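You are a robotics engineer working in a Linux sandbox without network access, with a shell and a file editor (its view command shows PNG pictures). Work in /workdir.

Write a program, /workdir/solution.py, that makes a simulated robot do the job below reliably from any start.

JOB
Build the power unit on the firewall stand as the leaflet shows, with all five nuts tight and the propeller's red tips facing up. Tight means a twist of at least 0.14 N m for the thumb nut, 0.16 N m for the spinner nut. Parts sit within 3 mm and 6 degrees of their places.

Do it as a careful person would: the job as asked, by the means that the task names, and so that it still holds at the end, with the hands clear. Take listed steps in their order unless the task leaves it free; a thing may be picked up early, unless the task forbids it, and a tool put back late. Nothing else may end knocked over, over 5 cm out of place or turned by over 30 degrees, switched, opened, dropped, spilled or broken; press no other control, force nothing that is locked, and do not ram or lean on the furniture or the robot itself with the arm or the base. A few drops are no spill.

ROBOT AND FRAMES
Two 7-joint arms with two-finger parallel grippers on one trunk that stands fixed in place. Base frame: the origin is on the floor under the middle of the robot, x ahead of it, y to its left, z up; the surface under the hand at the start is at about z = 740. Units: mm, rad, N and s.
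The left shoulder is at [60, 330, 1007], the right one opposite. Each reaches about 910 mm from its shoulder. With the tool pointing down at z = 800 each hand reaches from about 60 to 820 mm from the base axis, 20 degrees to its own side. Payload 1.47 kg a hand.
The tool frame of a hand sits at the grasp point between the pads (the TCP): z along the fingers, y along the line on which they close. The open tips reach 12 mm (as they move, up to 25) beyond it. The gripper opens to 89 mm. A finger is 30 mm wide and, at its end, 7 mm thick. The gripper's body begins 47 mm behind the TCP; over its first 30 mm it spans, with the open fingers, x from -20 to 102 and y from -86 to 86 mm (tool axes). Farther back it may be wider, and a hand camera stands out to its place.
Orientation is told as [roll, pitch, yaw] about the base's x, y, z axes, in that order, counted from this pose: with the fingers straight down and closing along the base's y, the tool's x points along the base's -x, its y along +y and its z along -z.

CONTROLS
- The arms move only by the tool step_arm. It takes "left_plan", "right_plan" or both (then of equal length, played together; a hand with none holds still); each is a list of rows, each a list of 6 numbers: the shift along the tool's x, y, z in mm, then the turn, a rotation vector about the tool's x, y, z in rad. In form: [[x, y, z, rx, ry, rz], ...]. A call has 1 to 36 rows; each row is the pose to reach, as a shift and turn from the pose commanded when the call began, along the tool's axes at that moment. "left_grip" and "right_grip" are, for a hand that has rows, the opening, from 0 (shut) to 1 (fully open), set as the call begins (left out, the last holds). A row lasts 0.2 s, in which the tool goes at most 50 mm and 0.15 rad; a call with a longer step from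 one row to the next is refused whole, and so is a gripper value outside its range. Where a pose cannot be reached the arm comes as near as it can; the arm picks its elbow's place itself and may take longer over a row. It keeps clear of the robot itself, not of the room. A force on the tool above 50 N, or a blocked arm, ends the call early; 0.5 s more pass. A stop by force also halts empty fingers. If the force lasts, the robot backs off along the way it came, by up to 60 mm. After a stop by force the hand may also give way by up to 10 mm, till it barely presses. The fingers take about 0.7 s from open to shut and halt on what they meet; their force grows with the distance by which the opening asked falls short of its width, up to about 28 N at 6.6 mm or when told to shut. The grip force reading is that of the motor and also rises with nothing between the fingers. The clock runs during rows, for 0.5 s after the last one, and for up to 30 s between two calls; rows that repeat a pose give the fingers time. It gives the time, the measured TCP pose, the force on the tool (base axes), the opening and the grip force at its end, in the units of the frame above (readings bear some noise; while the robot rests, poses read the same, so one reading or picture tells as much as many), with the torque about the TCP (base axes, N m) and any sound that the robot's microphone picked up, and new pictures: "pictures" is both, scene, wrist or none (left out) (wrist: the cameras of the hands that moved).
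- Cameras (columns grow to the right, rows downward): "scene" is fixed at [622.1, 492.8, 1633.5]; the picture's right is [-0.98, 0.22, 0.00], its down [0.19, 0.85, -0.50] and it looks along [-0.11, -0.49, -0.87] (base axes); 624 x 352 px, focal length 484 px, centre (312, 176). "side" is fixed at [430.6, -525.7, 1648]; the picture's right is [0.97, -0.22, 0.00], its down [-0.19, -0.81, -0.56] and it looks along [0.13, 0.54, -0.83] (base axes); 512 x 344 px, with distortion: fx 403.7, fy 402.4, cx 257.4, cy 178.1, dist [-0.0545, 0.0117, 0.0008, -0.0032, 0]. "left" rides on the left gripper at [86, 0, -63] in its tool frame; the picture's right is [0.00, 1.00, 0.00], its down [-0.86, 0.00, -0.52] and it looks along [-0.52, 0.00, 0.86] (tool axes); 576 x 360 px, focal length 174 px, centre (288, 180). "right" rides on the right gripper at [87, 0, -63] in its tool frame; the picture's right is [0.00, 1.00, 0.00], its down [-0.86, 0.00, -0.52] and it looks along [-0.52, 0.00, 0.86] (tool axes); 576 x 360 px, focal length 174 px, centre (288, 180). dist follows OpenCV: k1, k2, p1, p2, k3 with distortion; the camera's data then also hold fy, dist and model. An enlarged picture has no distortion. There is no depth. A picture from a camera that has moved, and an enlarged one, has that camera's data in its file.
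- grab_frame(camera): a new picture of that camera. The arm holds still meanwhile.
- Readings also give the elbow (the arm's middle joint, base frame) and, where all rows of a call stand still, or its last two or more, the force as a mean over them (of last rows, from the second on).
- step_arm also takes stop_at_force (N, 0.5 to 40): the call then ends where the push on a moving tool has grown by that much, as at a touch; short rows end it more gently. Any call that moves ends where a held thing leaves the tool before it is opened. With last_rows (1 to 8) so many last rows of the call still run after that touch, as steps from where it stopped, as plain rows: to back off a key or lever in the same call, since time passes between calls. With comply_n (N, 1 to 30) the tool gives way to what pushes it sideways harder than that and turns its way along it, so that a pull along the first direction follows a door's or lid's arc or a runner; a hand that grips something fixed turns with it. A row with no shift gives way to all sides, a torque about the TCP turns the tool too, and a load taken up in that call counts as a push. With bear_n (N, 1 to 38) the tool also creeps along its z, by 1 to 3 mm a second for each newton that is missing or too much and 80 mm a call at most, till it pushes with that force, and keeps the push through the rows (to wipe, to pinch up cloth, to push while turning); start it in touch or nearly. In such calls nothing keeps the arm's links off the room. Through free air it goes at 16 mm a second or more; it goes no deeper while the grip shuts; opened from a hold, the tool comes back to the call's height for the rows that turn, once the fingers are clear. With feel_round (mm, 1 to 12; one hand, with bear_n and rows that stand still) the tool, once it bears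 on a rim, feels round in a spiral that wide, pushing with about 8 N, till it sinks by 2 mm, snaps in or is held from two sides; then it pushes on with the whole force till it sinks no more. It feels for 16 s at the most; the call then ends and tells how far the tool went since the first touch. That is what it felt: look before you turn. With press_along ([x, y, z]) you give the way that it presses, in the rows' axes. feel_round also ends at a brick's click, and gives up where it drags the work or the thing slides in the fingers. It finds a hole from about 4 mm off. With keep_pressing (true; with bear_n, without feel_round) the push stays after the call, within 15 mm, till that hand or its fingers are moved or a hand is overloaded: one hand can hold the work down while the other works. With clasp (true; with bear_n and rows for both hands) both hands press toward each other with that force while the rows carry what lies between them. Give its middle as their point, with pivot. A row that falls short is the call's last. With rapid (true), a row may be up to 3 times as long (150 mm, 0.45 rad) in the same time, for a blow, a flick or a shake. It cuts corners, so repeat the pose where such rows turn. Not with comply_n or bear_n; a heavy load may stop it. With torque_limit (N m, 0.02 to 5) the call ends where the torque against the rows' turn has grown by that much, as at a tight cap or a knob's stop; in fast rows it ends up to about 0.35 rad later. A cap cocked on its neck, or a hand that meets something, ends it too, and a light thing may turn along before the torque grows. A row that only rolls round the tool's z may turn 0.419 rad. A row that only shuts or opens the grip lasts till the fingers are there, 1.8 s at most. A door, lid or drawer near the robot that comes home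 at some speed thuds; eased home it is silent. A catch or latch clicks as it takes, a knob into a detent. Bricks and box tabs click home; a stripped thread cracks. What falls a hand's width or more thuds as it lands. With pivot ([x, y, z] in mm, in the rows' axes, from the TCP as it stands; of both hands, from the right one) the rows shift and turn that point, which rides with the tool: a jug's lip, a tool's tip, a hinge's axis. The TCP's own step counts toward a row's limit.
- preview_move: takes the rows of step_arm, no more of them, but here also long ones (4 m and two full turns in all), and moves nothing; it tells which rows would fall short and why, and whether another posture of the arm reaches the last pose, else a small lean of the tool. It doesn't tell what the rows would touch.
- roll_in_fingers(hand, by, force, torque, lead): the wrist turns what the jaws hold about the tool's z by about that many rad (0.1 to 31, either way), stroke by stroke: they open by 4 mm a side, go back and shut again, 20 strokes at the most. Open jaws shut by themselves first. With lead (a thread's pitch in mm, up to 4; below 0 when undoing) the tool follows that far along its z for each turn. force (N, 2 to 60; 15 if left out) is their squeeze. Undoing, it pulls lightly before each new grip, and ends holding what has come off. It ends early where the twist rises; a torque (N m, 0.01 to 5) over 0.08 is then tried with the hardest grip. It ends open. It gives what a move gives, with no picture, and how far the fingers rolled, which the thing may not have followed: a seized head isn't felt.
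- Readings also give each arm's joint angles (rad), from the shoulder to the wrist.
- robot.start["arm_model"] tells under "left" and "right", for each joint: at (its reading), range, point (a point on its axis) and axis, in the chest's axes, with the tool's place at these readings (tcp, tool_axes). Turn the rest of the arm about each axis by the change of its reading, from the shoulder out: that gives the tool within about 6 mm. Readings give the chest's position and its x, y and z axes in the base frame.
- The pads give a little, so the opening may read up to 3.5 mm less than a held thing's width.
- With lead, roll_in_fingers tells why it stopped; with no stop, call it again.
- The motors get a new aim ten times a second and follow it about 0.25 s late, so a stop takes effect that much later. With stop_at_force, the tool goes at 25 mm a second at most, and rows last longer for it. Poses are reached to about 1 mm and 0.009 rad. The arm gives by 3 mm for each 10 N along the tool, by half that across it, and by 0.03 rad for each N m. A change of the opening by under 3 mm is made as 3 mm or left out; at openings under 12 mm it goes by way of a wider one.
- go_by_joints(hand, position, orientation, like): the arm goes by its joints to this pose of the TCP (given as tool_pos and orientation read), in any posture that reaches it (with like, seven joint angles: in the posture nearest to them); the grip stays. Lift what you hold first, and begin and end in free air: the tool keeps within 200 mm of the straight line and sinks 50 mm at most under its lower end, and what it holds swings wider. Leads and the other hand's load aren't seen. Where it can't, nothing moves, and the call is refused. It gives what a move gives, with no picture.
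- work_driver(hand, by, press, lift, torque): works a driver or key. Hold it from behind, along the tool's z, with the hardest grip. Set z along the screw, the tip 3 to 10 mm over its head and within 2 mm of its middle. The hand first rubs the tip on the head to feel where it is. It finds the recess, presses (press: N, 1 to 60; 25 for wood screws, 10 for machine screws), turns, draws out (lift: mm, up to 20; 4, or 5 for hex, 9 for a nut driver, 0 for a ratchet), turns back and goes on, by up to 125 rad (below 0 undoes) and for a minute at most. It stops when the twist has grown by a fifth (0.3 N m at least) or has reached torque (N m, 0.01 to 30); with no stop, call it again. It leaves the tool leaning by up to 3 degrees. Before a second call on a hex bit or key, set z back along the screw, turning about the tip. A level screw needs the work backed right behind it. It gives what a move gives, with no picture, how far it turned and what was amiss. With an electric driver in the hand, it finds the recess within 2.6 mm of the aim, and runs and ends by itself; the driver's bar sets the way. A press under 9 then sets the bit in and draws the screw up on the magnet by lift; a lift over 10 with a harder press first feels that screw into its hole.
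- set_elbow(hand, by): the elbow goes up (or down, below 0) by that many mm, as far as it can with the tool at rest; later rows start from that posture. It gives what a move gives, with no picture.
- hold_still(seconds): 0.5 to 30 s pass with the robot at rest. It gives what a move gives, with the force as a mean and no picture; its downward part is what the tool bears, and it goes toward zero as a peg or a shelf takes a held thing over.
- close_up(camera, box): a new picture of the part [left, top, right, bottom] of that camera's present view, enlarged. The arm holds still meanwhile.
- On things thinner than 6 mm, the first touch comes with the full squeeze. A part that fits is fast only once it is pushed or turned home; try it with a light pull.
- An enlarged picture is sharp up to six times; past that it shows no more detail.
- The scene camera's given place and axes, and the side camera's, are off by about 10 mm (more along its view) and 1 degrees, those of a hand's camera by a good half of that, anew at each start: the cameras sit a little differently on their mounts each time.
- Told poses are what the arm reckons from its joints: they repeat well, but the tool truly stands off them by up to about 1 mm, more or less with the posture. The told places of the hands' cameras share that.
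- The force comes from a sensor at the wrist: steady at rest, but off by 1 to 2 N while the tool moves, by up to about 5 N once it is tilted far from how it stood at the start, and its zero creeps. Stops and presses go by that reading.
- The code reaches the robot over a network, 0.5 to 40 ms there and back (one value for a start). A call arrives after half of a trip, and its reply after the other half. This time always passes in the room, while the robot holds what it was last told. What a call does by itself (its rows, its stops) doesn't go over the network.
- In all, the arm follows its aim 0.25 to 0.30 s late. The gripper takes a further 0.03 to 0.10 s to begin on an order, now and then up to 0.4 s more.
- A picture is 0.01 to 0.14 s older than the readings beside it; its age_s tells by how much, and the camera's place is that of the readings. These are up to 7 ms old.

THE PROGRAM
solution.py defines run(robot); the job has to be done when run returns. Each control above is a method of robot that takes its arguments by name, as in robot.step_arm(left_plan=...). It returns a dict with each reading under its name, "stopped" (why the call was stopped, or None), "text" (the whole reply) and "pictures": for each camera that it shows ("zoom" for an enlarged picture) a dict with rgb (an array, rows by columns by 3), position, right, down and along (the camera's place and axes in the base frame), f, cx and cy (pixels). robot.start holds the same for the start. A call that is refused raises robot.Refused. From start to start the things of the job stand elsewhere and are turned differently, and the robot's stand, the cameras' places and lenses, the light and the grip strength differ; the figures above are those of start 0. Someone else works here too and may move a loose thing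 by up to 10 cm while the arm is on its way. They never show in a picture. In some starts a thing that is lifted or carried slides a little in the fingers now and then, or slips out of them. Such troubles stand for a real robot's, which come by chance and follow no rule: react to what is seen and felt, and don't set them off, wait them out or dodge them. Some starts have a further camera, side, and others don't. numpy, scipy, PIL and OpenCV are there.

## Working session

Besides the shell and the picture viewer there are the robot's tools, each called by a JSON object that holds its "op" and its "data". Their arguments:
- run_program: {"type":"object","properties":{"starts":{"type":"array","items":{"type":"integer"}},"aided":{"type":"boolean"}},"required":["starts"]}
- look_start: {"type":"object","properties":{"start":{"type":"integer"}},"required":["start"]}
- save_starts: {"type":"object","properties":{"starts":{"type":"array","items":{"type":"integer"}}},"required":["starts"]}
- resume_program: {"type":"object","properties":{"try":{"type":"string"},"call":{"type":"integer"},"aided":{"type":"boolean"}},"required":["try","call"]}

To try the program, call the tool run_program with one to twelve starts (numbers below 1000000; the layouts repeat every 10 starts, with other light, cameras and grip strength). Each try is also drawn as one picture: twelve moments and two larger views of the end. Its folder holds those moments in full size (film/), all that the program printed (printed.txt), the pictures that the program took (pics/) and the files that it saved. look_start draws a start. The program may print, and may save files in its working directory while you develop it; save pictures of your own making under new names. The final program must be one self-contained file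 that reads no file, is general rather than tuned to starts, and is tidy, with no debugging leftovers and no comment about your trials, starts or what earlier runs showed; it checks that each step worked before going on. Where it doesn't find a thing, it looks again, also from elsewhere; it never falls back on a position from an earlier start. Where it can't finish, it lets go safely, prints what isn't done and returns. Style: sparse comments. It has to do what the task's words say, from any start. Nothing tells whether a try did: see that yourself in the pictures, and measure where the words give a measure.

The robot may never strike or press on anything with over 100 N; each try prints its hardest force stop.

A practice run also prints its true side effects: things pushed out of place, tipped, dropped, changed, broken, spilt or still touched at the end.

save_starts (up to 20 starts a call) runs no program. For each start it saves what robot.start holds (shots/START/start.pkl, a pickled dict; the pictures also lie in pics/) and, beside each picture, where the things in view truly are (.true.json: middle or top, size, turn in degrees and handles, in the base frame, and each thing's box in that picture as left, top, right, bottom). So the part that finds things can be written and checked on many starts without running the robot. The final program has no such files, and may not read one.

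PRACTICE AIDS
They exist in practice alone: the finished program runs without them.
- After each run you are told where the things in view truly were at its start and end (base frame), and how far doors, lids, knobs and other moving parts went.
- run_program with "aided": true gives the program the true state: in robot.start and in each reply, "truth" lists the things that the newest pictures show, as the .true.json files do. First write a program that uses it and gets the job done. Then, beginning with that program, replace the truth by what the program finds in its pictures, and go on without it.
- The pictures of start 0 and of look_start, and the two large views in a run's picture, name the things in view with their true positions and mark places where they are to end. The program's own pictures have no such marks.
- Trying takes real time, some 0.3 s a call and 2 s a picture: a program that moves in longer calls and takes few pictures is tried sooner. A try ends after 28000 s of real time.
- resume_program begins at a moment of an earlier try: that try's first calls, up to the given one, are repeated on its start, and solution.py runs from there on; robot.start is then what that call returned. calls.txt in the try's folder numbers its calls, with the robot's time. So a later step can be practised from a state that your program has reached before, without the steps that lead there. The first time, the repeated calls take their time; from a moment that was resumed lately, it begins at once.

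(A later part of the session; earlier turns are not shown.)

```bash
cd /workdir/dev; cat p5_see.py; cat build.py; cat x4.py; cat x_res.py; cat mkres.py; ls
```

```text
# ---------------------------------------------------------------- the parts

SIZES = {  # radius, radius of the hole, height
    "controller": (13.5, 0.0, 15.0), "standoff": (7.0, 3.0, 25.0), "motor": (25.0, 0.0, 93.0),
    "nut": (9.8, 2.5, 12.0), "cowl": (77.0, 54.5, 88.0), "driver": (13.8, 4.25, 10.0),
    "propeller": (12.0, 4.25, 12.0), "washer": (13.0, 4.25, 4.0), "spinner": (13.3, 4.0, 37.0),
    "board": (45.0, 0.0, 8.0), "rest": (22.5, 0.0, 4.0)}
PROFILES = {
    "spinner": [(13.3, 0), (13.3, 13), (12.9, 18), (11.6, 24), (9.1, 30), (6.0, 34), (1.5, 37)],
    "cowl": [(76.7, 0), (76.7, 52), (76.0, 62), (73.5, 72), (67.0, 81), (57.5, 88)],
    "motor": [(25.0, 11), (25.0, 41)]}
BOXES = {"controller": (13, 27, 5.9), "board": (45, 118, 4), "rest": (35, 22.5, 2)}
SYMMETRY = {"controller": 2 * np.pi, "motor": np.pi / 2, "propeller": np.pi, "board": np.pi, "rest": np.pi}
ON_REST = TABLE + 22
LYING_TILT = {"nut": np.pi / 2, "standoff": np.pi / 2, "driver": np.pi / 2, "spinner": 1.87}


def convex_body(kind):
    """Points whose hull is the part's main body."""
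    if kind in BOXES:
        corners = np.array(list(itertools.product((1, -1), repeat=3)))
        return np.vstack([corners * (BOXES[kind] - bevel) for bevel in 1 - np.eye(3)]) + BOXES[kind][2] * UP
    radius, _, height = SIZES[kind]
    return np.vstack([ring(r, z, 48) for r, z in PROFILES.get(kind, [(radius, 0), (radius, height)])])


def ring(radius, z, count=16):
    return arc(z * UP, radius, count)[:, :3]


def patch(xs, ys, z):
    return np.array(list(itertools.product(xs, ys, [z])), float)


def rectangle(left, right, near, far, z, count):
    corners = np.array([[left, near, z], [right, near, z], [right, far, z], [left, far, z]], float)
    return np.vstack([line(a, b, count) for a, b in zip(corners, np.roll(corners, -1, axis=0))])


def crosswise(outline):
    return np.vstack([placed(outline, 0, rot_z((k + 0.5) * np.pi / 2)) for k in range(4)])


BODIES = {kind: convex_body(kind) for kind in SIZES}
MOTOR_ARMS = crosswise(np.vstack([
    line([32, -9.3, 0], [60, -9.3, 0], 12), arc(np.array([60.0, 0, 0]), 9.3, 14, 0, np.pi / 2),
    line([60, 9.3, 0], [32, 9.3, 0], 12), flipped(arc(np.array([60.0, 0, 0]), 3.0, 14))]))
BLADES = np.array([-100, -85, -70, -55, 55, 70, 85, 100])
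MARKS = {  # the paints that a part shows, and where
    "board": [("brown", patch((-38, 0, 38), np.arange(-110, 111, 20), 8))],
    "rest": [("slate", patch(np.arange(-30, 31, 10), (-19, 19), 4))],
    "cowl": [("yellow", ring(62, 85, 40))],
    "motor": [("grey", ring(20, 42)), ("grey", crosswise(rectangle(35, 64, -6, 6, 3, 4))[:, :3])],
    "controller": [("blue", rectangle(-12, 12, -26, 26, 11, 8)[:, :3]),
                   ("steel", patch((-8, 0, 8), range(4, 24, 3), 12))],
    "propeller": [("red", patch((-132, -124, 124, 132), (-3, 0, 3), 6)), ("blade", patch(BLADES, (-8, 0, 8), 6))],
    "standoff": [("steel", ring(5, 25))],
    "washer": [("steel", np.vstack([ring(7, 4), ring(11, 4)]))],
    "driver": [("grey", np.vstack([ring(7, 10), ring(12, 9), ring(11, 3)]))],
    "nut": [("brass", np.vstack([ring(5, 11), ring(8, 10), ring(8, 2)]))],
    "spinner": [("chrome", np.vstack([ring(r, z, 8) for r, z in ((9, 4), (9, 11), (8, 18), (6, 25), (3, 31))]))]}


class Part:
    """foot is the middle of its underside; the third of its axes points to its top."""

    def __init__(self, kind, foot, yaw=0.0, tilt=0.0):
        self.kind, self.foot, self.axes = kind, np.array(foot, float), rot_z(yaw) @ rot_y(tilt)
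        self.radius, self.hole, self.height = SIZES[kind]

    @property
    def yaw(self):
        return bearing(self.axes[:, 1]) - np.pi / 2

    @property
    def tilt(self):
        return np.arccos(np.clip(self.axes[2, 2], -1, 1))

    @property
    def lying(self):
        return self.tilt > 0.8

    @property
    def unusual(self):
        """Whether it rests in a way that takes more to believe."""
        if self.kind == "propeller":
            return abs(self.foot[2] - ON_REST) > 10
        return self.kind != "nut" and self.lying != (self.kind == "spinner")

    @property
    def middle(self):
        return self.foot + self.axes[:, 2] * self.height / 2

    @property
    def top(self):
        return self.points()[:, 2].max() if self.lying else self.foot[2] + self.height

    @property
    def frame(self):
        """How wide a picture of it has to be."""
        return {"controller": 85, "motor": 170, "cowl": 200, "propeller": 75, "spinner": 65}.get(self.kind, 55)

    def points(self):
        return BODIES[self.kind] @ self.axes.T + self.foot

    def solids(self):
        at, z, yaw = self.foot, self.foot[2], self.yaw
        if self.lying:
            heights = self.points()[:, 2]
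            return [Solid(self.middle, (self.height / 2, self.radius), heights.min(), heights.max(), yaw)]
        if self.kind == "controller":
            return [Solid(at, (13.5, 27.5), z, z + 15, yaw)]
        if self.kind == "motor":
            return [Solid(at, r, z, z + h) for r, h in ((25, 43), (19, 48), (12.5, 53), (4, 93))] + [
                Solid(at, (69, 9), z, z + 3, yaw + a) for a in (np.pi / 4, -np.pi / 4)]
        if self.kind == "cowl":
            return [Solid(at, r, z, z + h, bore=b) for r, b, h in ((78, 68, 70), (72, 60, 80), (64, 54, 88))]
        if self.kind == "propeller":
            return [Solid(at, 12, z, z + 12), Solid(at, (25, 8.5), z, z + 12, yaw)] + [
                Solid(at + way * 82 * heading(yaw), (58, 13), z - 2, z + 14, yaw) for way in (1, -1)]
        if self.kind == "board":
            return [Solid(at, (45, 118), z, z + 8, yaw), Solid(at + self.axes @ [-24, -96, 0], (17, 7), z, z + 16, yaw)
                    ] + [Solid(at + self.axes @ [24, y, 0], 3, z, z + 18) for y in (-46, 2, 50, 98)]
        if self.kind == "rest":
            return [Solid(at, (35, 22.5), z, z + 4, yaw), Solid(at, 10, z, z + 22), Solid(at, 4, z, z + 30)]
        return [Solid(at, self.radius, z, z + self.height)]

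    # ------------------------------------------------------------ how it looks

    def silhouette(self, view, count):
        pixels = view.project(self.points())
        order = cv2.convexHull(pixels.astype(np.float32), returnPoints=False, clockwise=True)[:, 0]
        order = np.r_[order, order[0]]
        ends = np.r_[0, np.cumsum(np.linalg.norm(np.diff(pixels[order], axis=0), axis=1))]
        place = np.interp((np.arange(count) + 0.5) / count * ends[-1], ends, np.arange(len(ends)))
        first, second = (BODIES[self.kind][order[place.astype(int) + k]] for k in (0, 1))
        return np.hstack([first + (place % 1)[:, None] * (second - first), unit(second - first)])

    def outline(self, view):
        """The edges that show in a picture, in the part's own frame."""
        eye = (view.eye - self.foot) @ self.axes
        if self.kind == "motor":
            arms = MOTOR_ARMS.copy()
            arms[:, 2] = 3.0 * (np.sum(np.cross(arms[:, 3:], UP) * (eye - arms[:, :3]), axis=1) < 0)
            return np.vstack([arms, self.silhouette(view, 50)])
        edges = [self.silhouette(view, 30 if self.kind in ("standoff", "propeller") else 70)]
        if self.kind == "controller":
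            edges.append(rectangle(-10, 10, 1, 25, 11.8, 10))
        elif self.kind == "spinner" and self.lying:
            edges += [arc(z * UP, self.radius, 16, bearing(eye), 1.0) for z in (0, 13)]
        elif self.kind == "spinner":
            edges.append(arc(13 * UP, self.radius, 50, bearing(eye), 1.6))
        elif self.hole and not 0 < eye[2] < self.height:
            face = self.height * UP * (eye[2] > 0)
            rings = np.vstack([flipped(arc(face, self.hole, 80 if self.kind == "cowl" else 30))]
                              + [arc(face, self.radius, 50)] * (self.kind != "cowl"))
            edges.append(rings if eye[2] > 0 else flipped(rings))
        return np.vstack(edges)

    def likeness(self, view, shifts=np.zeros((1, 3))):
        """How much the picture looks like the part, from 0 to 1, at each of the shifts."""
        def painted(paint, points):
            pixels = view.project(points @ self.axes.T + self.foot + shifts[:, None])
            seen = view.inside(pixels, 1)
            return np.sum(view.sample(pixels, paint) * seen, axis=1) / np.maximum(seen.sum(axis=1), len(points) / 2)

        marks, outline = MARKS[self.kind], self.outline(view)
        facing = unit(view.eye - self.middle) @ self.axes
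        if self.kind == "standoff" and self.lying:
            marks = [("steel", np.vstack([ring(3, z, 6) for z in (3, 12, 22)]))]
        elif self.kind == "spinner" and self.lying:
            flutes = [self.radius * heading(bearing(facing) + a) for a in np.linspace(-0.8, 0.8, 12)]
            outline = np.vstack([outline] + [line(at + UP, at + 12 * UP, 4) for at in flutes])
        elif self.kind == "spinner":  # only the patch that mirrors the ceiling stands out
            marks = [("chrome", 23 * UP + 13 * unit(facing + UP) + np.vstack([ring(3, 0), ring(6, -1.5)]))]
        rim = self.silhouette(view, 24)[:, :3]
        halo = rim + 4 * unit(rim - BODIES[self.kind].mean(axis=0))
        paint = np.mean([painted(*mark) for mark in marks], axis=0) - 0.8 * painted(marks[0][0], halo)
        gap = max(1.3, 0.7 * view.scale(self.middle))
        return (paint + edge_scores(view, placed(outline, self.foot, self.axes), shifts, gap)) / 2

    def seek(self, view, within, turns, pivot=None, steps=4):
        """Moves the part to the shift, and the turn about pivot, at which it looks most like the picture."""
        shifts, foot, axes, best = level_grid(within, within / steps), self.foot, self.axes, (-1.0, None, None)
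        pivot = self.middle if pivot is None else pivot
        for turn in turns:
            self.foot, self.axes = pivot + rot_z(turn) @ (foot - pivot), rot_z(turn) @ axes
            scores = self.likeness(view, shifts)
            if scores.max() > best[0]:
                best = scores.max(), self.foot + shifts[np.argmax(scores)], self.axes
        score, self.foot, self.axes = best
        return score

    def fit(self, view, spread, frame=np.eye(3)):
        """Fits the part to the picture's edges, and gives the share of its outline that was found.

        spread: how far it may be off along and about the axes of frame.
        """
        middle, axes, x = self.middle, self.axes, np.zeros(6)
        tolerance = max(0.9, 0.25 * view.scale(middle))

        def pose(x):
            turned = rot(frame @ x[3:]) @ axes
            return middle + frame @ x[:3] - turned[:, 2] * self.height / 2, turned

        for reaches in ((3.5, 2.5), (2.5, 2, 2)):
            outline = self.outline(view)
            x, share = fit_outline([view], lambda x, _: placed(outline, *pose(x)), x, np.maximum(spread, 1e-4),
                                   tolerance * np.array(reaches), tolerance=tolerance)
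            self.foot, self.axes = pose(x)
        return share

    def locate(self, view, within, steps=4):
        """Finds a part that stands or lies within so many mm of where it is thought to be; gives its likeness."""
        turns = self.lying or self.kind in SYMMETRY and self.kind != "propeller"
        reach = 0.3 if self.lying or self.kind == "controller" else 0.08
        while within > 1.5:
            self.seek(view, within, np.linspace(-reach, reach, 7) if turns else [0.0], steps=steps)
            within, reach = within / 3.5, reach / 3
        share = self.fit(view, [1, 1, 0, 0, 0, 0.05 * turns])
        score = (2 * self.likeness(view)[0] + share) / 3
        if view.size[0] < 1000: note("locate", view, kind=self.kind, foot=self.foot, axes=self.axes, share=score, pts=placed(self.outline(view), self.foot, self.axes))  #DBG
        return score

    def locate_held(self, view, yaw):
        """Finds the part between fingers that point along yaw; that it has slid or tilted has to show clearly."""
        foot, axes, turn = self.foot, self.axes, 0.03 * (self.kind in ("controller", "motor"))
        fits = [(0.33, foot, axes)]
        for shift in patch(range(-8, 9), (-1.5, 0, 1.5), 0) @ rot_z(yaw).T:
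            for spread, doubt in (([1.5, 1.5, 0, 0, 0, turn], 0.0), ([1.5, 1.5, 2, 0.004, 0.05, turn], 0.08)):
                self.foot, self.axes = foot + shift, axes
                share = self.fit(view, spread, rot_z(yaw))
                fits.append((share - doubt - 0.02 * np.linalg.norm(self.foot - foot), self.foot, self.axes))
        share, self.foot, self.axes = max(fits, key=lambda fit: fit[0])
        note("held", view, kind=self.kind, foot=self.foot, axes=self.axes, share=share, pts=placed(self.outline(view), self.foot, self.axes))  #DBG
        self.share = share  #DBG

    def follow_blades(self, view):
        """Turns a propeller to where the ends of its blades show in a wide picture."""
        turns = np.linspace(-0.45, 0.45, 181)
        reaches = np.r_[np.arange(-134, -90, 3), np.arange(92, 135, 3)]
        points = self.foot + 6 * UP + reaches[:, None] * np.array([heading(self.yaw + t) for t in turns])[:, None]
        pixels = view.project(points)
        paint = np.where(np.abs(reaches) > 120, view.sample(pixels, "red"), 0.3 * view.sample(pixels, "blade"))
        amount = np.sum(paint * view.inside(pixels, 1), axis=1)
        near = np.abs(turns - turns[np.argmax(np.convolve(amount, np.hanning(25), "same"))]) < 0.15
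        if amount.max() > 1.5:
            self.axes = rot_z(np.average(turns, weights=near * np.maximum(amount - amount.max() / 3, 0))) @ self.axes
        if view.size[0] < 1000: note("blades", view, kind=self.kind, foot=self.foot, axes=self.axes, share=amount.max(), pts=self.foot + 6 * UP + np.outer(reaches, heading(self.yaw)))  #DBG
import sys,glob,re
src=''.join(open(f).read() for f in sorted(glob.glob('/workdir/dev/p[0-9]_*.py')))
if sys.argv[1]=='final':
    src='\n'.join(l for l in src.split('\n') if '#DBG' not in l)
else:
    src+='\n\n_run = run\n'+open('/workdir/dev/dbg.py').read()+'\n\n'+open(sys.argv[1]).read()
    src+='''

def run(robot):
    robot = Spy(robot)
    try: main(robot)
    except Exception: print(_tb.format_exc())
    flush()
'''
compile(src,'solution','exec')
open('/workdir/solution.py','w').write(src); print(len(src.split('\n')),'lines')
def main(robot):
    global ATTEMPTS
    ATTEMPTS = 4
    _run(robot)

ARM_MODEL = {'left': {'at': [0.64019, -0.40335, -0.26494, 2.08898, -0.10332, 1.44409, -2.73284], 'range': [[-3.05433, 3.05433], [-2.02458, 2.05949], [-3.05433, 3.05433], [-0.05236, 3.15905], [-3.05433, 3.05433], [-1.65806, 3.10669], [-3.05433, 3.05433]], 'point': [[60.0, 330.0, 0.0], [60.0, 330.0, 0.0], [-32.2, 398.7, 269.5], [13.3, 381.9, 289.4], [337.2, 250.3, 322.5], [337.2, 250.3, 322.5], [407.0, 220.1, 225.5]], 'axis': [[0.0, 0.0, -1.0], [0.5973, 0.802, 0.0], [0.3148, -0.2345, -0.9197], [0.3834, 0.9179, -0.1028], [-0.9102, 0.3943, 0.1264], [0.3975, 0.9176, -0.0005], [0.0002, 0.0004, 1.0]], 'slides': [False, False, False, False, False, False, False], 'tcp': [406.9, 220.0, 75.7], 'tool_axes': [[-1.0, -0.0001, 0.0002], [-0.0001, 1.0, -0.0004], [-0.0002, -0.0004, -1.0]]}, 'right': {'at': [1.02259, -0.3831, -0.34907, 1.99753, -0.12915, 1.50639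, -2.43665], 'range': [[-3.05433, 3.05433], [-2.02458, 2.05949], [-3.05433, 3.05433], [-0.05236, 3.15905], [-3.05433, 3.05433], [-1.65806, 3.10669], [-3.05433, 3.05433]], 'point': [[60.0, -330.0, 0.0], [60.0, -330.0, 0.0], [2.9, -423.5, 271.8], [42.1, -393.8, 290.2], [312.5, -176.6, 344.9], [312.5, -176.6, 344.9], [370.5, -127.4, 247.9]], 'axis': [[0.0, 0.0, 1.0], [-0.8535, 0.5212, 0.0], [-0.1948, -0.319, 0.9275], [-0.6366, 0.7605, 0.1279], [0.7599, 0.6469, -0.0642], [-0.6483, 0.7614, -0.0008], [0.0006, -0.0005, -1.0]], 'slides': [False, False, False, False, False, False, False], 'tcp': [370.6, -127.4, 98.1], 'tool_axes': [[-1.0, -0.0003, -0.0006], [-0.0003, 1.0, -0.0005], [0.0006, -0.0005, -1.0]]}}
STATE = {'right': {'mount': [-4.49909135842253, -0.9329353321329843, -5.844742033694609, -0.013397584139865679, -0.01018811891841841, 0.0015952693217609647], 'stand': [689.5660925681543, -51.567657751037984, 3.128925393775982e-05, -0.00498932726695085], 'gains': [0.757767767119613, 0.7842964548689664, 0.8047292601914098]}, 'left': {'mount': [0.6981198635118937, 0.7792960148689084, 2.3405800039559908, -0.012551436975228638, -0.009756718723269107, 0.0002308313684375059], 'stand': [691.0432861857441, -51.05408778203695, 1.9187797868706004e-05, -0.0008877892517909962], 'gains': [0.7904574557406062, 0.799828064304048, 0.8145195904810931]}}
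def main(robot):
    global ATTEMPTS
    ATTEMPTS = 4
    pictures = {h: robot.grab_frame(camera=h)["pictures"][h] for h in STATE}
    robot.start = dict(robot.hold_still(seconds=0.5), arm_model=ARM_MODEL, pictures=pictures)
    job = Job(robot)
    for hand in job.hands:
        s = STATE[hand.name]; hand.mount, hand.stand, hand.lens.gains = (np.array(s[k]) for k in ("mount", "stand", "gains"))
    job.stand = job.hands[0].stand
    job.built = [job.seated(seat) for seat in SEATS[:12]]; job.done = 12
    job.survey(job.wanted())
    for seat in SEATS[job.done:]:
        job.persist(seat, job.mount, seat)
    print("built"); job.withdraw()
# usage: mkres.py RUN NBUILT DONE -> x_res.py
from off import *
run,nb,done=sys.argv[1],int(sys.argv[2]),int(sys.argv[3]); N=notes(run); s=int(run.split('start')[1])%10
H={d['hand']:d for d in N if d['tag']=='pano'}
st=pickle.load(open(f'/workdir/shots/{s}/start.pkl','rb'))
open('x_res.py','w').write(f'''
ARM_MODEL = {json.loads(json.dumps(st["arm_model"],default=lambda a:np.asarray(a).tolist()))!r}
STATE = { {h:dict(mount=d['mount'].tolist(),stand=d['stand'].tolist(),gains=d['gains'].tolist()) for h,d in H.items()}!r}
def main(robot):
    global ATTEMPTS
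    ATTEMPTS = 4
    pictures = {{h: robot.grab_frame(camera=h)["pictures"][h] for h in STATE}}
    robot.start = dict(robot.hold_still(seconds=0.5), arm_model=ARM_MODEL, pictures=pictures)
    job = Job(robot)
    for hand in job.hands:
        s = STATE[hand.name]; hand.mount, hand.stand, hand.lens.gains = (np.array(s[k]) for k in ("mount", "stand", "gains"))
    job.stand = job.hands[0].stand
    job.built = [job.seated(seat) for seat in SEATS[:{nb}]]; job.done = {done}
    job.survey(job.wanted())
    for seat in SEATS[job.done:]:
        job.persist(seat, job.mount, seat)
    print("built"); job.withdraw()
''')
bak011
bak012
bak016
bak018
base0.py
build.py
data.py
dbg.py
ed.py
fake.py
fit0.py
mkres.py
off.py
old6.txt
old7.txt
p1_core.py
p2_hand.py
p3_stand.py
p4_world.py
p5_see.py
p6_cell.py
p7_grip.py
p8_job.py
pano.py
shown.py
sol020.py
state.pkl
t_blade.py
t_br.py
t_cal.py
t_cam.py
t_dead.py
t_dead2.py
t_dead3.py
t_easel.py
t_fake.py
t_find.py
t_fk.py
t_force.py
t_held.py
t_ik.py
t_int.py
t_loc.py
t_rand.py
t_reach.py
t_s2.py
t_s3.py
t_shape.py
t_slip.py
t_sp.py
t_stats.py
t_stroke.py
t_sum.py
t_tq.py
t_txt.py
t_up.py
t_up2.py
t_up3.py
t_up4.py
t_where.py
tf.sh
x1.py
x2.py
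x3.py
x4.py
x5.py
x6.py
x_probe.py
x_res.py
```

```bash
cd /workdir/dev; cat dbg.py; cat x_probe.py; cat t_tq.py; ls ../runs; ls ../runs/020_start107; grep -n . ../runs/020_start107/printed.txt | head -50; wc -l ../runs/020_start107/calls.txt
```

```text
import pickle as _pk, time as _tm, traceback as _tb
np.set_printoptions(precision=2, suppress=True, linewidth=170)
NOTES = []
_T0 = _tm.time()
PARTNAMES = ('speed controller', 'standoff', 'outrunner motor', 'round cowl', 'propeller driver', 'wooden propeller', 'propeller washer', 'thumb nut', 'spinner nut')
class Spy:
    def __init__(s, robot):
        s.r = robot; s.start = robot.start; s.Refused = robot.Refused; s.n = 0; s.t = robot.start.get('time_s', 0); s.truth = None; s.calls = []; s.seen = {}
        global SPY; SPY = s
    def __getattr__(s, name):
        def call(**k):
            r = getattr(s.r, name)(**k); s.n += 1; s.t = r.get('time_s', s.t)
            if r.get('truth'):
                s.truth = r['truth']
                for t in things():
                    if t['name'] not in PARTNAMES:
                        old = s.seen.setdefault(t['name'], [])
                        if not any(np.abs(np.subtract(t['centre'], c)).max() < 2.5 for c in old):
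                            if old and min(apart(t['centre'], c) for c in old) < 40: say('MOVED', t['name'], t['centre'], old)
                            old.append(t['centre'])
            if 'sound' in r.get('text', ''): say('SOUND', [l for l in r['text'].split('\n') if 'sound' in l])
            s.calls.append((name, {a: (b if not a.endswith('plan') else (len(b), np.round(b[-1], 3))) for a, b in k.items()}, {a: b for a, b in r.items() if a not in ('pictures', 'truth')}))
            return r
        return call
def note(tag, view, **k):
    NOTES.append(dict(tag=tag, n=SPY.n, png=cv2.imencode('.png', view.rgb)[1], f=view.f, gains=view.gains, cx=view.centre[0] + .5, cy=view.centre[1] + .5, position=view.told_eye,
                      right=view.told_axes[:, 0], down=view.told_axes[:, 1], along=view.told_axes[:, 2],
                      mount=np.r_[view.told_axes.T @ (view.eye - view.told_eye), rotvec(view.told_axes.T @ view.axes)], **k))
LOG = []
def log(*a):
    LOG.append(f'[{SPY.n} {SPY.t:.0f}s] ' + ' '.join(str(round(float(x), 2) if isinstance(x, (float, np.floating)) else x) for x in a))
    if QUIET == 0: __builtins_print(LOG[-1])
say = log
QUIET = 1
__builtins_print = print
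def print(*a):
    log('PRINT', *a); __builtins_print(f'[{SPY.n}]', *a)
def flush():
    say('real', _tm.time() - _T0)
    _pk.dump(NOTES, open('notes.pkl', 'wb')); _pk.dump(SPY.calls, open('calls.pkl', 'wb')); open('log.txt', 'w').write('\n'.join(LOG) + '\n')
def things():
    T = SPY.truth or []
    return T['things'] if isinstance(T, dict) else T
def true_near(part):
    T = [q for q in true_parts(things()) if q.kind == part.kind]
    return min(T, key=lambda q: np.linalg.norm(q.middle - part.middle)) if T else None
def true_error(part):
    q = true_near(part)
    return '' if q is None else f'ERR {np.round(part.middle - q.middle, 1)} t{q.true_tilt}' + (f' y{np.degrees(wrap(part.yaw - q.yaw, SYMMETRY[part.kind])):.0f}' if part.kind in SYMMETRY else '')
def true_pose(part):
    q = true_near(part)
    return '' if q is None else f'{q.middle} y{np.degrees(q.yaw):.0f}'
def report_survey(job, wanted):
    say('survey', len(job.parts), 'of', len(wanted), ' '.join(f'{p.kind[:4]}{"L" * int(p.lying)}{p.score * 100:.0f}({p.middle[0]:.0f},{p.middle[1]:.0f},{p.foot[2]:.0f})' for p in job.holders + job.parts))
def true_parts(things):
    K = {'speed controller': 'controller', 'standoff': 'standoff', 'outrunner motor': 'motor', 'round cowl': 'cowl', 'propeller driver': 'driver', 'wooden propeller': 'propeller',
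         'propeller washer': 'washer', 'thumb nut': 'nut', 'spinner nut': 'spinner', 'peg board': 'board'}
    out = []
    for t in things:
        k = K.get(t['name'])
        if k is None or any(p.kind == k and apart(p.middle, t['centre']) < 3 for p in out): continue
        lying = t['tilt'] > 45
        yaw = np.radians(t['yaw'] + {'propeller': 90, 'board': 90, 'controller': -90}.get(k, 0))
        p = Part(k, at_height(t['centre'], t['foot_top_z'][0]), yaw, np.radians(t['tilt']) * lying); out.append(p); p.true_tilt = t['tilt']
        if lying or t['tilt'] > 1: p.foot = np.array(t['centre']) - p.axes[:, 2] * p.height / 2
    return out
UNDO = False
def note_tight(job, hand, turns, axis):
    nut = job.built[-1]
    hand.look(nut.middle, 50); say("tight after", turns, axis - nut.foot, true_pose(nut))
def probe(job, hand, sweep, axis, seat):
    nut = job.built[-1]
    note("nut", hand.look(nut.middle, 50)); say("snug", true_pose(nut), true_pose(Part('propeller', nut.foot)) if nut.kind == 'spinner' else '')
    if not UNDO: return
    P = [lifted(p, axis) for p in sweep[:15]]
    hand.play(P[2::2] + P[-1:], loaded=True); hand.play(P[-1:] * 2, loaded=True); zero = hand.reading("ft_torque")[2]
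    hand.grip(0.0); T = []
    fine = [q for a, b in zip(P[::-1], P[-2::-1]) for q in ((a + b) / 2, b)]
    for q in fine:
        hand.play([q] * 2, loaded=True); T.append(zero - hand.reading("ft_torque")[2])
    job.unclasp(hand); hand.look(nut.middle, 50); say("undo", np.array(T), true_pose(nut))
    job.tighten(hand, sweep, axis, seat.tight)
    hand.look(nut.middle, 50); say("again", true_pose(nut), true_pose(Part('propeller', nut.foot)) if nut.kind == 'spinner' else '')
def main(robot):
    global QUIET
    QUIET = 0
    job = Job(robot); job.find_stand(); hand = job.hands[0]; job.learn_camera(hand)
    say('stand', job.stand)
    def board(points):
        local = job.from_stand(points)
        ahead = 135 - local[:, 0] + np.maximum(local[:, 2] - 812, 0) * 0.43
        return np.max([0.92 * ahead, np.abs(local[:, 1]) - 222, 798 - local[:, 2]], axis=0)
    def report(tag):
        S = hand_shape(hand.opening); P = S @ hand.axes.T + hand.tcp
        d = [board(P)] + [s.distance(P) for s in job.solids()[:10]]
        o = np.argsort([k.min() for k in d])[:2]
        say(tag, bool(hand.stopped), (hand.tcp - job.stand[:3]).round(1), hand.force, [(int(i), round(float(d[i].min()), 1), S[np.argmin(d[i])].round().tolist()) for i in o])
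    def pose(x, y, z, yaw, lean):
        return np.r_[job.on_stand(x, y, TABLE + z) - tool_axes(yaw, lean) @ [-13, 0, tip_depth(20)], yaw, lean]
    def probe(tag, start, by):
        hand.move(start, pace=4, stop_at_force=4)
        if hand.stopped: report(tag + ' (on the way)'); hand.shift(-hand.axes[:, 2] * 10); return
        hand.shift(np.array(by, float), pace=0.6, stop_at_force=2.5); report(tag)
        hand.move(start, pace=4, stop_at_force=8)
    job.travel(hand, pose(85, 0, 90, np.pi, 0.6), 27)
    probe('easel high', pose(115, 0, 60, np.pi, 0.6), [30, 0, 0])
    probe('easel mid', pose(108, 0, 30, np.pi, 0.6), [25, 0, 0])
    hand.move(pose(108, 0, 30, np.pi, 0.68))
    probe('easel low', pose(116, 0, 12, np.pi, 0.68), [20, 0, 0])
    probe('rim', pose(116, 0, 9, np.pi, 0.68), [-20, 0, 0])
    hand.move(pose(112, 0, 35, np.pi, 0.68))
    hand.move(pose(112, 42, 35, np.pi, 0.68), pace=4, stop_at_force=4)
    probe('stud', pose(116, 42, 20, np.pi, 0.68), [-12, 0, -12])
    hand.move(pose(108, 42, 40, np.pi, 0.68), pace=4, stop_at_force=4)
    hand.move(pose(108, 0, 40, np.pi, 0.68), pace=4, stop_at_force=4)
    hand.move(pose(105, 0, 30, np.pi, 0.5), pace=4, stop_at_force=4)
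    probe('rim 0.5', pose(102, 0, 12, np.pi, 0.5), [-15, 0, 0])
    probe('easel 0.5', pose(102, 0, 12, np.pi, 0.5), [15, 0, 0])
    hand.move(pose(85, 0, 90, np.pi, 0.6), pace=4, stop_at_force=6)
import pickle,sys,numpy as np
np.set_printoptions(precision=3,suppress=True,linewidth=170)
C=pickle.load(open(f'/workdir/runs/{sys.argv[1]}/calls.pkl','rb'))
for i,(name,k,r) in enumerate(C):
    if 'torque_limit' in k and r['stopped']:
        h='left' if 'left_plan' in k else 'right'
        r2=C[i+1][2]
        print(i+1,h,k['torque_limit'],'tq',np.array(r[h+'_ft_torque'])-r2[h+'_ft_torque'],'F',np.array(r[h+'_force'])-r2[h+'_force'],r[h+'_opening'],r[h+'_grip_force'],'ori',r[h+'_orientation'],r['stopped'][:20] if i%50 else r['stopped'])
002_start0
003_start4
004_start2
005_start2
005_start6
005_start7
006_start0
007_start0
007_start6
008_start0
008_start6
009_start0
009_start8
010_start20
010_start21
010_start22
010_start23
010_start24
010_start25
010_start26
010_start27
010_start28
010_start29
010_start30
010_start32
011_start40
011_start41
011_start42
011_start43
011_start44
011_start45
011_start46
011_start47
011_start48
011_start49
012_start50
012_start51
012_start52
012_start53
012_start54
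012_start55
012_start56
012_start57
012_start58
012_start59
015_start57
016_start60
016_start62
016_start63
016_start66
016_start69
017_start70
017_start71
017_start72
017_start73
017_start74
017_start75
017_start76
017_start77
017_start78
017_start79
017_start82
017_start86
018_start88
019_start89
019_start90
019_start96
020_start100
020_start101
020_start102
020_start103
020_start104
020_start105
020_start106
020_start107
020_start108
020_start109
021_start103
021_start105
021_start107
calls.txt
film
film.png
pics
printed.txt
solution.py
1:standoff on stud 1: it is no longer where it was seen
2:thumb nut on stud 4: it slipped out of the fingers
3:thumb nut on stud 4: it does not get tight
4:thumb nut on stud 4: it does not get tight
5:thumb nut on stud 4: it does not get tight
6:thumb nut on stud 4: it does not get tight
7:thumb nut on stud 4: it does not get tight
8:Stopped, as thumb nut on stud 4 did not work out. Not done: thumb nut on stud 4, thumb nut on stud 2, thumb nut on stud 3, cowl, driver, propeller, washer, spinner nut.
2097 ../runs/020_start107/calls.txt
```

```bash
cd /workdir; grep -n "stroke\|  st\|tight\|probe" runs/021_start107/log.txt | cut -c1-220 | head -150
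```

```text
38:[206 282s] stroke right [732.21  -6.07 853.77  -1.85   0.28] (0.28, -9, 17, np.float64(4.413362139991271))
39:[215 296s]   st 1.12 0.19 [ 0.25 -1.45 -0.01] -0.7 [-0.05  0.88  0.03] -0.31 
40:[218 303s]   st 1.12 0.19 [ 0.16 -0.97 -0.  ] 0.5 [-0.27  1.1   0.03] -0.31 
41:[221 309s]   st 1.12 0.19 [ 0.28 -1.7  -0.01] -0.4 [ 0.12  1.18 -0.17] -0.32 
42:[224 316s]   st 1.12 0.19 [ 0.02 -0.12 -0.  ] -1.2 [-0.3   1.11 -0.06] -0.32 
43:[227 322s]   st 1.12 0.19 [ 0.26 -1.56 -0.  ] 0.5 [-0.21  0.92  0.24] -0.32 
44:[230 330s]   st 1.12 0.19 [ 0.05 -0.31  0.  ] -1.2 [-0.03  0.55  0.64] -0.32 
45:[233 339s]   st 1.12 0.19 [-0.06  0.36 -0.  ] 0.5 [-0.23  0.57  0.74] -0.33 
46:[236 345s]   st 1.12 0.19 [ 0.17 -0.97 -0.  ] -0.7 [0.47 0.54 0.64] -0.29 
47:[239 352s]   st 1.12 0.19 [ 0.3  -1.75 -0.01] 0.5 [0.06 0.42 0.64] -0.29 
48:[242 360s]   st 1.12 0.19 [ 0.01 -0.06 -0.  ] -0.4 [0.34 0.86 0.74] -0.3 
49:[245 368s]   st 1.12 0.19 [ 0.28 -1.67 -0.  ] -1.2 [0.44 0.67 1.24] -0.32 
50:[248 374s]   st 1.12 0.19 [ 0.1  -0.58  0.  ] 0.5 [-0.29  0.9   0.64] -0.28 
51:[251 381s]   st 1.12 0.19 [ 0.02 -0.1  -0.  ] -0.7 [0.51 0.95 0.74] -0.29 
52:[254 387s]   st 1.12 0.19 [-0.07  0.44  0.  ] 0.5 [0.3  0.95 1.04] -0.3 
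53:[257 394s]   st 1.13 0.19 [-0.25  1.47  0.01] -0.7 [0.61 0.92 0.64] -0.3 
54:[260 402s]   st 1.12 0.19 [ 0.02 -0.09 -0.  ] 0.5 [0.33 0.9  1.34] -0.27 
55:[263 409s]   st 1.12 0.19 [ 0.27 -1.59 -0.01] -1.2 [0.33 1.11 0.94] -0.27 
56:[266 415s]   st 1.13 0.19 [-0.    0.02  0.  ] 0.5 [0.41 0.74 1.04] -0.27 
57:[269 422s]   st 1.12 0.19 [-0.04  0.23 -0.  ] -0.7 [0.61 1.13 1.04] -0.29 
58:[272 430s]   st 1.12 0.19 [ 0.2  -1.18  0.01] 0.5 [0.91 0.72 1.14] -0.3 
59:[275 437s]   st 1.12 0.19 [-0.    0.02 -0.  ] -0.7 [1.09 1.01 1.24] -0.27 
60:[278 445s]   st 1.12 0.19 [ 0.02 -0.12  0.  ] 0.5 [0.59 1.01 1.24] -0.28 
61:[281 453s]   st 1.12 0.19 [-0.  0. -0.] -0.7 [0.59 1.42 1.54] -0.29 
62:[284 461s]   st 1.12 0.19 [ 0.08 -0.49 -0.  ] 0.5 [0.99 1.62 1.54] -0.26 
63:[287 467s]   st 1.12 0.19 [ 0.01 -0.03 -0.  ] -0.7 [1.19 1.06 1.04] -0.27 
64:[290 474s]   st 1.12 0.19 [ 0.1 -0.6  0. ] 0.5 [0.99 0.96 1.44] -0.28 
65:[293 481s]   st 1.12 0.19 [-0.08  0.49 -0.  ] -0.7 [1.18 1.31 1.64] -0.25 
66:[296 488s]   st 1.12 0.19 [ 0.11 -0.63 -0.  ] 0.5 [1.58 1.57 2.04] -0.27 
67:[299 494s]   st 1.12 0.19 [-0.09  0.55 -0.  ] -0.7 [1.48 1.22 2.14] -0.24 
68:[302 502s]   st 1.12 0.19 [ 0.14 -0.83 -0.  ] 0.5 [0.58 1.68 1.74] -0.25 
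69:[305 510s]   st 1.12 0.19 [-0.02  0.12  0.  ] -0.7 [1.27 0.84 1.84] -0.26 
70:[308 516s]   st 1.12 0.19 [ 0.07 -0.42  0.  ] 0.5 [0.97 1.63 2.04] -0.24 
71:[311 522s]   st 0.77 0.19 [-0.26  0.46 -0.  ] -1.2 [1.27 1.9  1.84] -0.13 stopped in row 7 (right hand): the torque grew by the amount asked; th
72:[314 526s]   st 0.03 0.19 [-0.75  0.24 -0.  ] -1.2 [ 0.2  -0.32  0.24] 0.12 stopped in row 3 (right hand): the torque grew by the amount asked; th
73:[317 530s]   st 0.06 0.19 [-0.45  0.15 -0.  ] -1.2 [ 0.18 -0.08  0.14] 0.12 stopped in row 4 (right hand): the torque grew by the amount asked; th
74:[319 531s] tight after 5.85 [ 0.29 -1.11 -0.  ] [732.  -7. 830.] y3
75:[321 536s]   st 0.97 0.5 [-0.88  2.64 -0.01] -1.2 [-0.27 -0.27 -0.16] -0.17 
76:[324 542s]   st 0.96 0.5 [-0.52  2.83 -0.01] -0.4 [-0.23 -0.43 -0.26] -0.2 
82:[344 568s] stroke right [735.86 -91.71 851.97  -2.94   0.1 ] (0.1, -7, 17, np.float64(4.134314435604228))
83:[353 581s]   st 1.12 0.19 [2.82 2.16 0.01] -1.2 [-0.27 -0.55  0.33] -0.2 
84:[356 588s]   st 1.12 0.19 [ 3.23  2.44 -0.  ] 0.5 [0.21 0.58 0.03] -0.2 
85:[359 594s]   st 1.11 0.19 [0.26 0.2  0.  ] -0.7 [ 0.25 -0.72  0.13] -0.19 
86:[362 601s]   st 1.12 0.19 [1.79 1.37 0.  ] 0.5 [ 0.43 -0.73 -0.17] -0.19 
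87:[365 607s]   st 1.11 0.19 [ 1.71  1.32 -0.  ] -0.4 [ 0.28 -0.84 -0.37] -0.19 
88:[368 614s]   st 1.12 0.19 [-0.5  -0.38 -0.  ] -0.7 [ 0.65 -0.55 -0.07] -0.19 
89:[371 620s]   st 1.12 0.19 [-0.41 -0.32 -0.  ] 0.5 [ 0.19 -0.62  0.63] -0.19 
90:[374 626s]   st 1.12 0.19 [0.88 0.67 0.  ] -1.2 [-0.18 -0.79  0.43] -0.19 
91:[377 633s]   st 1.12 0.19 [-0.7  -0.53 -0.  ] 0.5 [ 0.15 -1.15  0.73] -0.19 
92:[380 639s]   st 1.12 0.19 [2.69 2.07 0.02] -0.7 [-0.19 -0.7   0.43] -0.18 
93:[383 646s]   st 1.12 0.19 [0.8  0.61 0.  ] 0.5 [-0.21 -0.37  0.43] -0.19 
94:[386 652s]   st 1.12 0.19 [-1.43 -1.09 -0.  ] -0.4 [ 0.03 -0.52  0.03] -0.18 
95:[389 659s]   st 1.12 0.19 [1.05 0.8  0.  ] -1.2 [-0.36 -0.73  0.73] -0.18 
96:[392 665s]   st 1.12 0.19 [ 1.66  1.27 -0.  ] 0.5 [ 0.16 -0.89  0.53] -0.18 
97:[395 672s]   st 1.12 0.19 [-1.78 -1.36  0.  ] -1.2 [ 0.02 -0.5   0.63] -0.18 
98:[398 678s]   st 1.12 0.19 [0.59 0.45 0.  ] 0.5 [-0.13 -0.59  0.53] -0.18 
99:[401 684s]   st 1.12 0.19 [1.91 1.47 0.  ] -0.7 [-0.28 -0.72  0.83] -0.18 
100:[404 692s]   st 1.12 0.19 [1.31 1.   0.01] 0.5 [ 0.37 -0.74  0.73] -0.23 
101:[407 699s]   st 1.12 0.19 [-1.65 -1.27 -0.  ] -0.7 [-0.44 -0.92  0.63] -0.22 
102:[410 705s]   st 1.12 0.19 [-1.28 -0.98 -0.  ] 0.5 [-0.31 -0.62  0.53] -0.22 
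103:[413 712s]   st 1.11 0.19 [1.65 1.27 0.  ] -0.4 [ 0.1  -0.94  0.73] -0.21 
104:[416 719s]   st 1.12 0.19 [-0.12 -0.09  0.  ] -1.2 [-0.34 -0.84  0.53] -0.21 
105:[419 725s]   st 1.12 0.19 [ 0.99  0.75 -0.  ] 0.5 [-0.43 -0.74  0.83] -0.21 
106:[422 732s]   st 1.12 0.19 [1.29 0.99 0.  ] -0.7 [-0.31 -1.1   0.63] -0.2 
107:[425 738s]   st 1.11 0.19 [ 2.42  1.84 -0.01] 0.5 [-0.61 -0.68  1.23] -0.2 
108:[428 745s]   st 1.12 0.19 [-1.47 -1.12 -0.  ] -0.7 [-0.7  -0.82  1.23] -0.2 
109:[431 752s]   st 1.12 0.19 [-1.5  -1.14 -0.01] 0.5 [-0.38 -1.03  0.83] -0.24 
110:[434 758s]   st 1.12 0.19 [0.03 0.02 0.  ] -0.4 [-0.16 -0.84  1.23] -0.24 
111:[437 765s]   st 1.12 0.19 [1.13 0.86 0.  ] -1.2 [-0.17 -1.14  0.83] -0.23 
112:[440 771s]   st 1.12 0.19 [1.1  0.84 0.01] 0.5 [-0.26 -1.31  1.43] -0.23 
113:[443 778s]   st 1.12 0.19 [-1.9  -1.45 -0.  ] -0.7 [-0.35 -1.18  1.63] -0.22 
114:[446 784s]   st 1.12 0.19 [1.92 1.46 0.01] 0.5 [-0.19 -1.36  1.33] -0.21 
115:[449 791s]   st 1.11 0.19 [ 1.33  1.03 -0.  ] -0.7 [ 0.05 -1.48  1.03] -0.25 
116:[452 798s]   st 0.91 0.19 [ 0.18  0.21 -0.  ] -1.2 [-0.14 -1.4   1.33] -0.21 stopped in row 9 (right hand): the torque grew by the amount asked; th
117:[455 804s]   st 0.15 0.19 [ 0.04 -0.91 -0.01] -1.2 [ 0.19 -1.19 -0.17] -0.05 stopped in row 5 (right hand): the torque grew by the amount asked; th
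118:[458 808s]   st 0.18 0.19 [ 0.02 -0.9   0.  ] -1.2 [ 0.18 -0.77  0.03] -0.06 stopped in row 6 (right hand): the torque grew by the amount asked; th
119:[460 809s] tight after 6.07 [1.56 1.31 0.  ] [732. -92. 830.] y-66
120:[462 814s]   st 0.98 0.5 [-2.54 -2.55 -0.  ] -0.4 [-0.02 -0.17  0.43] -0.21 
121:[465 820s]   st 0.98 0.5 [-3.58 -2.7   0.  ] -1.2 [-0.35 -1.36 -0.37] -0.23 
```

```bash
cd /workdir; awk '{print}' runs/020_start107/calls.txt | sed -n 1,12p | cut -c1-200; echo ...; grep -n "go_by_joints\|close_up\|grab" runs/020_start107/calls.txt | awk -F: '{printf "%s ",$1}' | fold -w 200; echo; sed -n 440,520p runs/020_start107/calls.txt | cut -c1-200
```

```text
1 0.1 s grab_frame
2 0.6 s grab_frame
3 4.3 s go_by_joints
4 5.2 s step_arm
5 7.3 s go_by_joints
6 8.2 s step_arm
7 8.2 s close_up
8 10.4 s go_by_joints
9 11.3 s step_arm
10 11.4 s close_up
11 13.9 s go_by_joints
12 14.8 s step_arm
...
1 2 3 5 7 8 10 11 13 14 16 17 19 20 22 23 25 27 28 30 31 33 34 36 37 39 40 42 43 45 46 47 48 49 51 52 53 54 55 57 58 59 60 61 63 65 66 67 68 69 71 72 73 74 75 77 78 79 80 81 83 89 91 96 98 100 101 103
 104 106 107 108 109 110 112 113 114 115 116 118 119 120 121 122 124 126 127 128 129 130 132 133 134 135 136 138 139 140 141 142 144 146 152 154 160 162 164 166 171 173 179 181 183 185 190 192 200 202
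 204 206 211 213 219 221 223 229 231 236 238 240 246 248 257 376 378 387 389 390 391 392 393 395 396 397 398 399 401 402 403 404 405 407 409 410 411 412 413 415 416 417 418 419 421 422 423 424 425 427
 429 435 437 444 704 706 707 708 709 710 712 713 714 715 716 718 719 720 721 722 724 726 727 728 729 730 732 733 734 735 736 738 739 740 741 742 744 745 746 747 748 750 751 752 753 754 756 757 758 759
 760 762 763 764 765 766 768 770 771 772 773 774 776 777 778 779 780 782 783 784 785 786 788 789 790 791 792 1094 1096 1097 1098 1099 1100 1102 1103 1104 1105 1106 1108 1109 1110 1111 1112 1114 1116 1
117 1118 1119 1120 1122 1123 1124 1125 1126 1128 1129 1130 1131 1132 1134 1135 1136 1137 1138 1140 1141 1142 1143 1144 1146 1147 1148 1149 1150 1152 1153 1154 1155 1156 1158 1160 1161 1162 1163 1164 1
166 1167 1168 1169 1170 1172 1173 1174 1175 1176 1178 1179 1180 1181 1182 1421 1423 1424 1425 1426 1427 1429 1430 1431 1432 1433 1435 1436 1437 1438 1439 1441 1443 1444 1445 1446 1447 1449 1450 1451 1
452 1453 1455 1456 1457 1458 1459 1461 1462 1463 1464 1465 1467 1468 1469 1470 1471 1473 1474 1475 1476 1477 1479 1480 1481 1482 1483 1485 1487 1488 1489 1490 1491 1493 1494 1495 1496 1497 1499 1500 1
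501 1502 1503 1505 1506 1507 1508 1509 1769 1771 1772 1773 1774 1775 1777 1778 1779 1780 1781 1783 1784 1785 1786 1787 1789 1791 1792 1793 1794 1795 1797 1798 1799 1800 1801 1803 1804 1805 1806 1807 1
809 1810 1811 1812 1813 1815 1816 1817 1818 1819 1821 1822 1823 1824 1825 1827 1828 1829 1830 1831 1833 1835 1836 1837 1838 1839 1841 1842 1843 1844 1845 1847 1848 1849 1850 1851 1853 1854 1855 1856 1
857 2096 
440 677.3 s step_arm
441 678.6 s step_arm
442 679.7 s step_arm
443 682.1 s step_arm
444 683.7 s go_by_joints
445 684.9 s step_arm
446 687.0 s step_arm
447 687.9 s step_arm
448 688.9 s step_arm
449 690.1 s step_arm
450 692.7 s step_arm
451 694.0 s step_arm
452 696.3 s step_arm
453 698.8 s step_arm
454 700.1 s step_arm
455 702.4 s step_arm
456 705.0 s step_arm
457 706.2 s step_arm
458 708.6 s step_arm
459 711.1 s step_arm
460 712.4 s step_arm
461 714.7 s step_arm
462 717.3 s step_arm
463 718.2 s step_arm
464 720.5 s step_arm
465 723.1 s step_arm
466 724.4 s step_arm
467 726.7 s step_arm
468 729.2 s step_arm
469 730.5 s step_arm
470 732.8 s step_arm
471 735.4 s step_arm
472 736.3 s step_arm
473 738.7 s step_arm
474 741.2 s step_arm
475 742.1 s step_arm
476 744.5 s step_arm
477 747.1 s step_arm
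478 748.1 s step_arm
479 750.4 s step_arm
480 753.7 s step_arm
481 755.0 s step_arm
482 757.3 s step_arm
483 759.9 s step_arm
484 761.1 s step_arm
485 763.5 s step_arm
486 766.8 s step_arm
487 768.0 s step_arm
488 770.4 s step_arm
489 772.9 s step_arm
490 774.2 s step_arm
491 776.5 s step_arm
492 779.1 s step_arm
493 780.3 s step_arm
494 782.7 s step_arm
495 785.2 s step_arm
496 786.1 s step_arm
497 788.5 s step_arm
498 791.0 s step_arm
499 792.0 s step_arm
500 794.3 s step_arm
501 796.9 s step_arm
502 798.1 s step_arm
503 800.5 s step_arm
504 803.0 s step_arm
505 803.9 s step_arm
506 806.3 s step_arm
507 808.8 s step_arm
508 809.8 s step_arm
509 812.1 s step_arm
510 814.6 s step_arm
511 815.9 s step_arm
512 818.2 s step_arm
513 820.8 s step_arm
514 821.9 s step_arm
515 824.3 s step_arm
516 826.8 s step_arm
517 827.7 s step_arm
518 830.1 s step_arm
519 832.6 s step_arm
520 833.6 s step_arm
```

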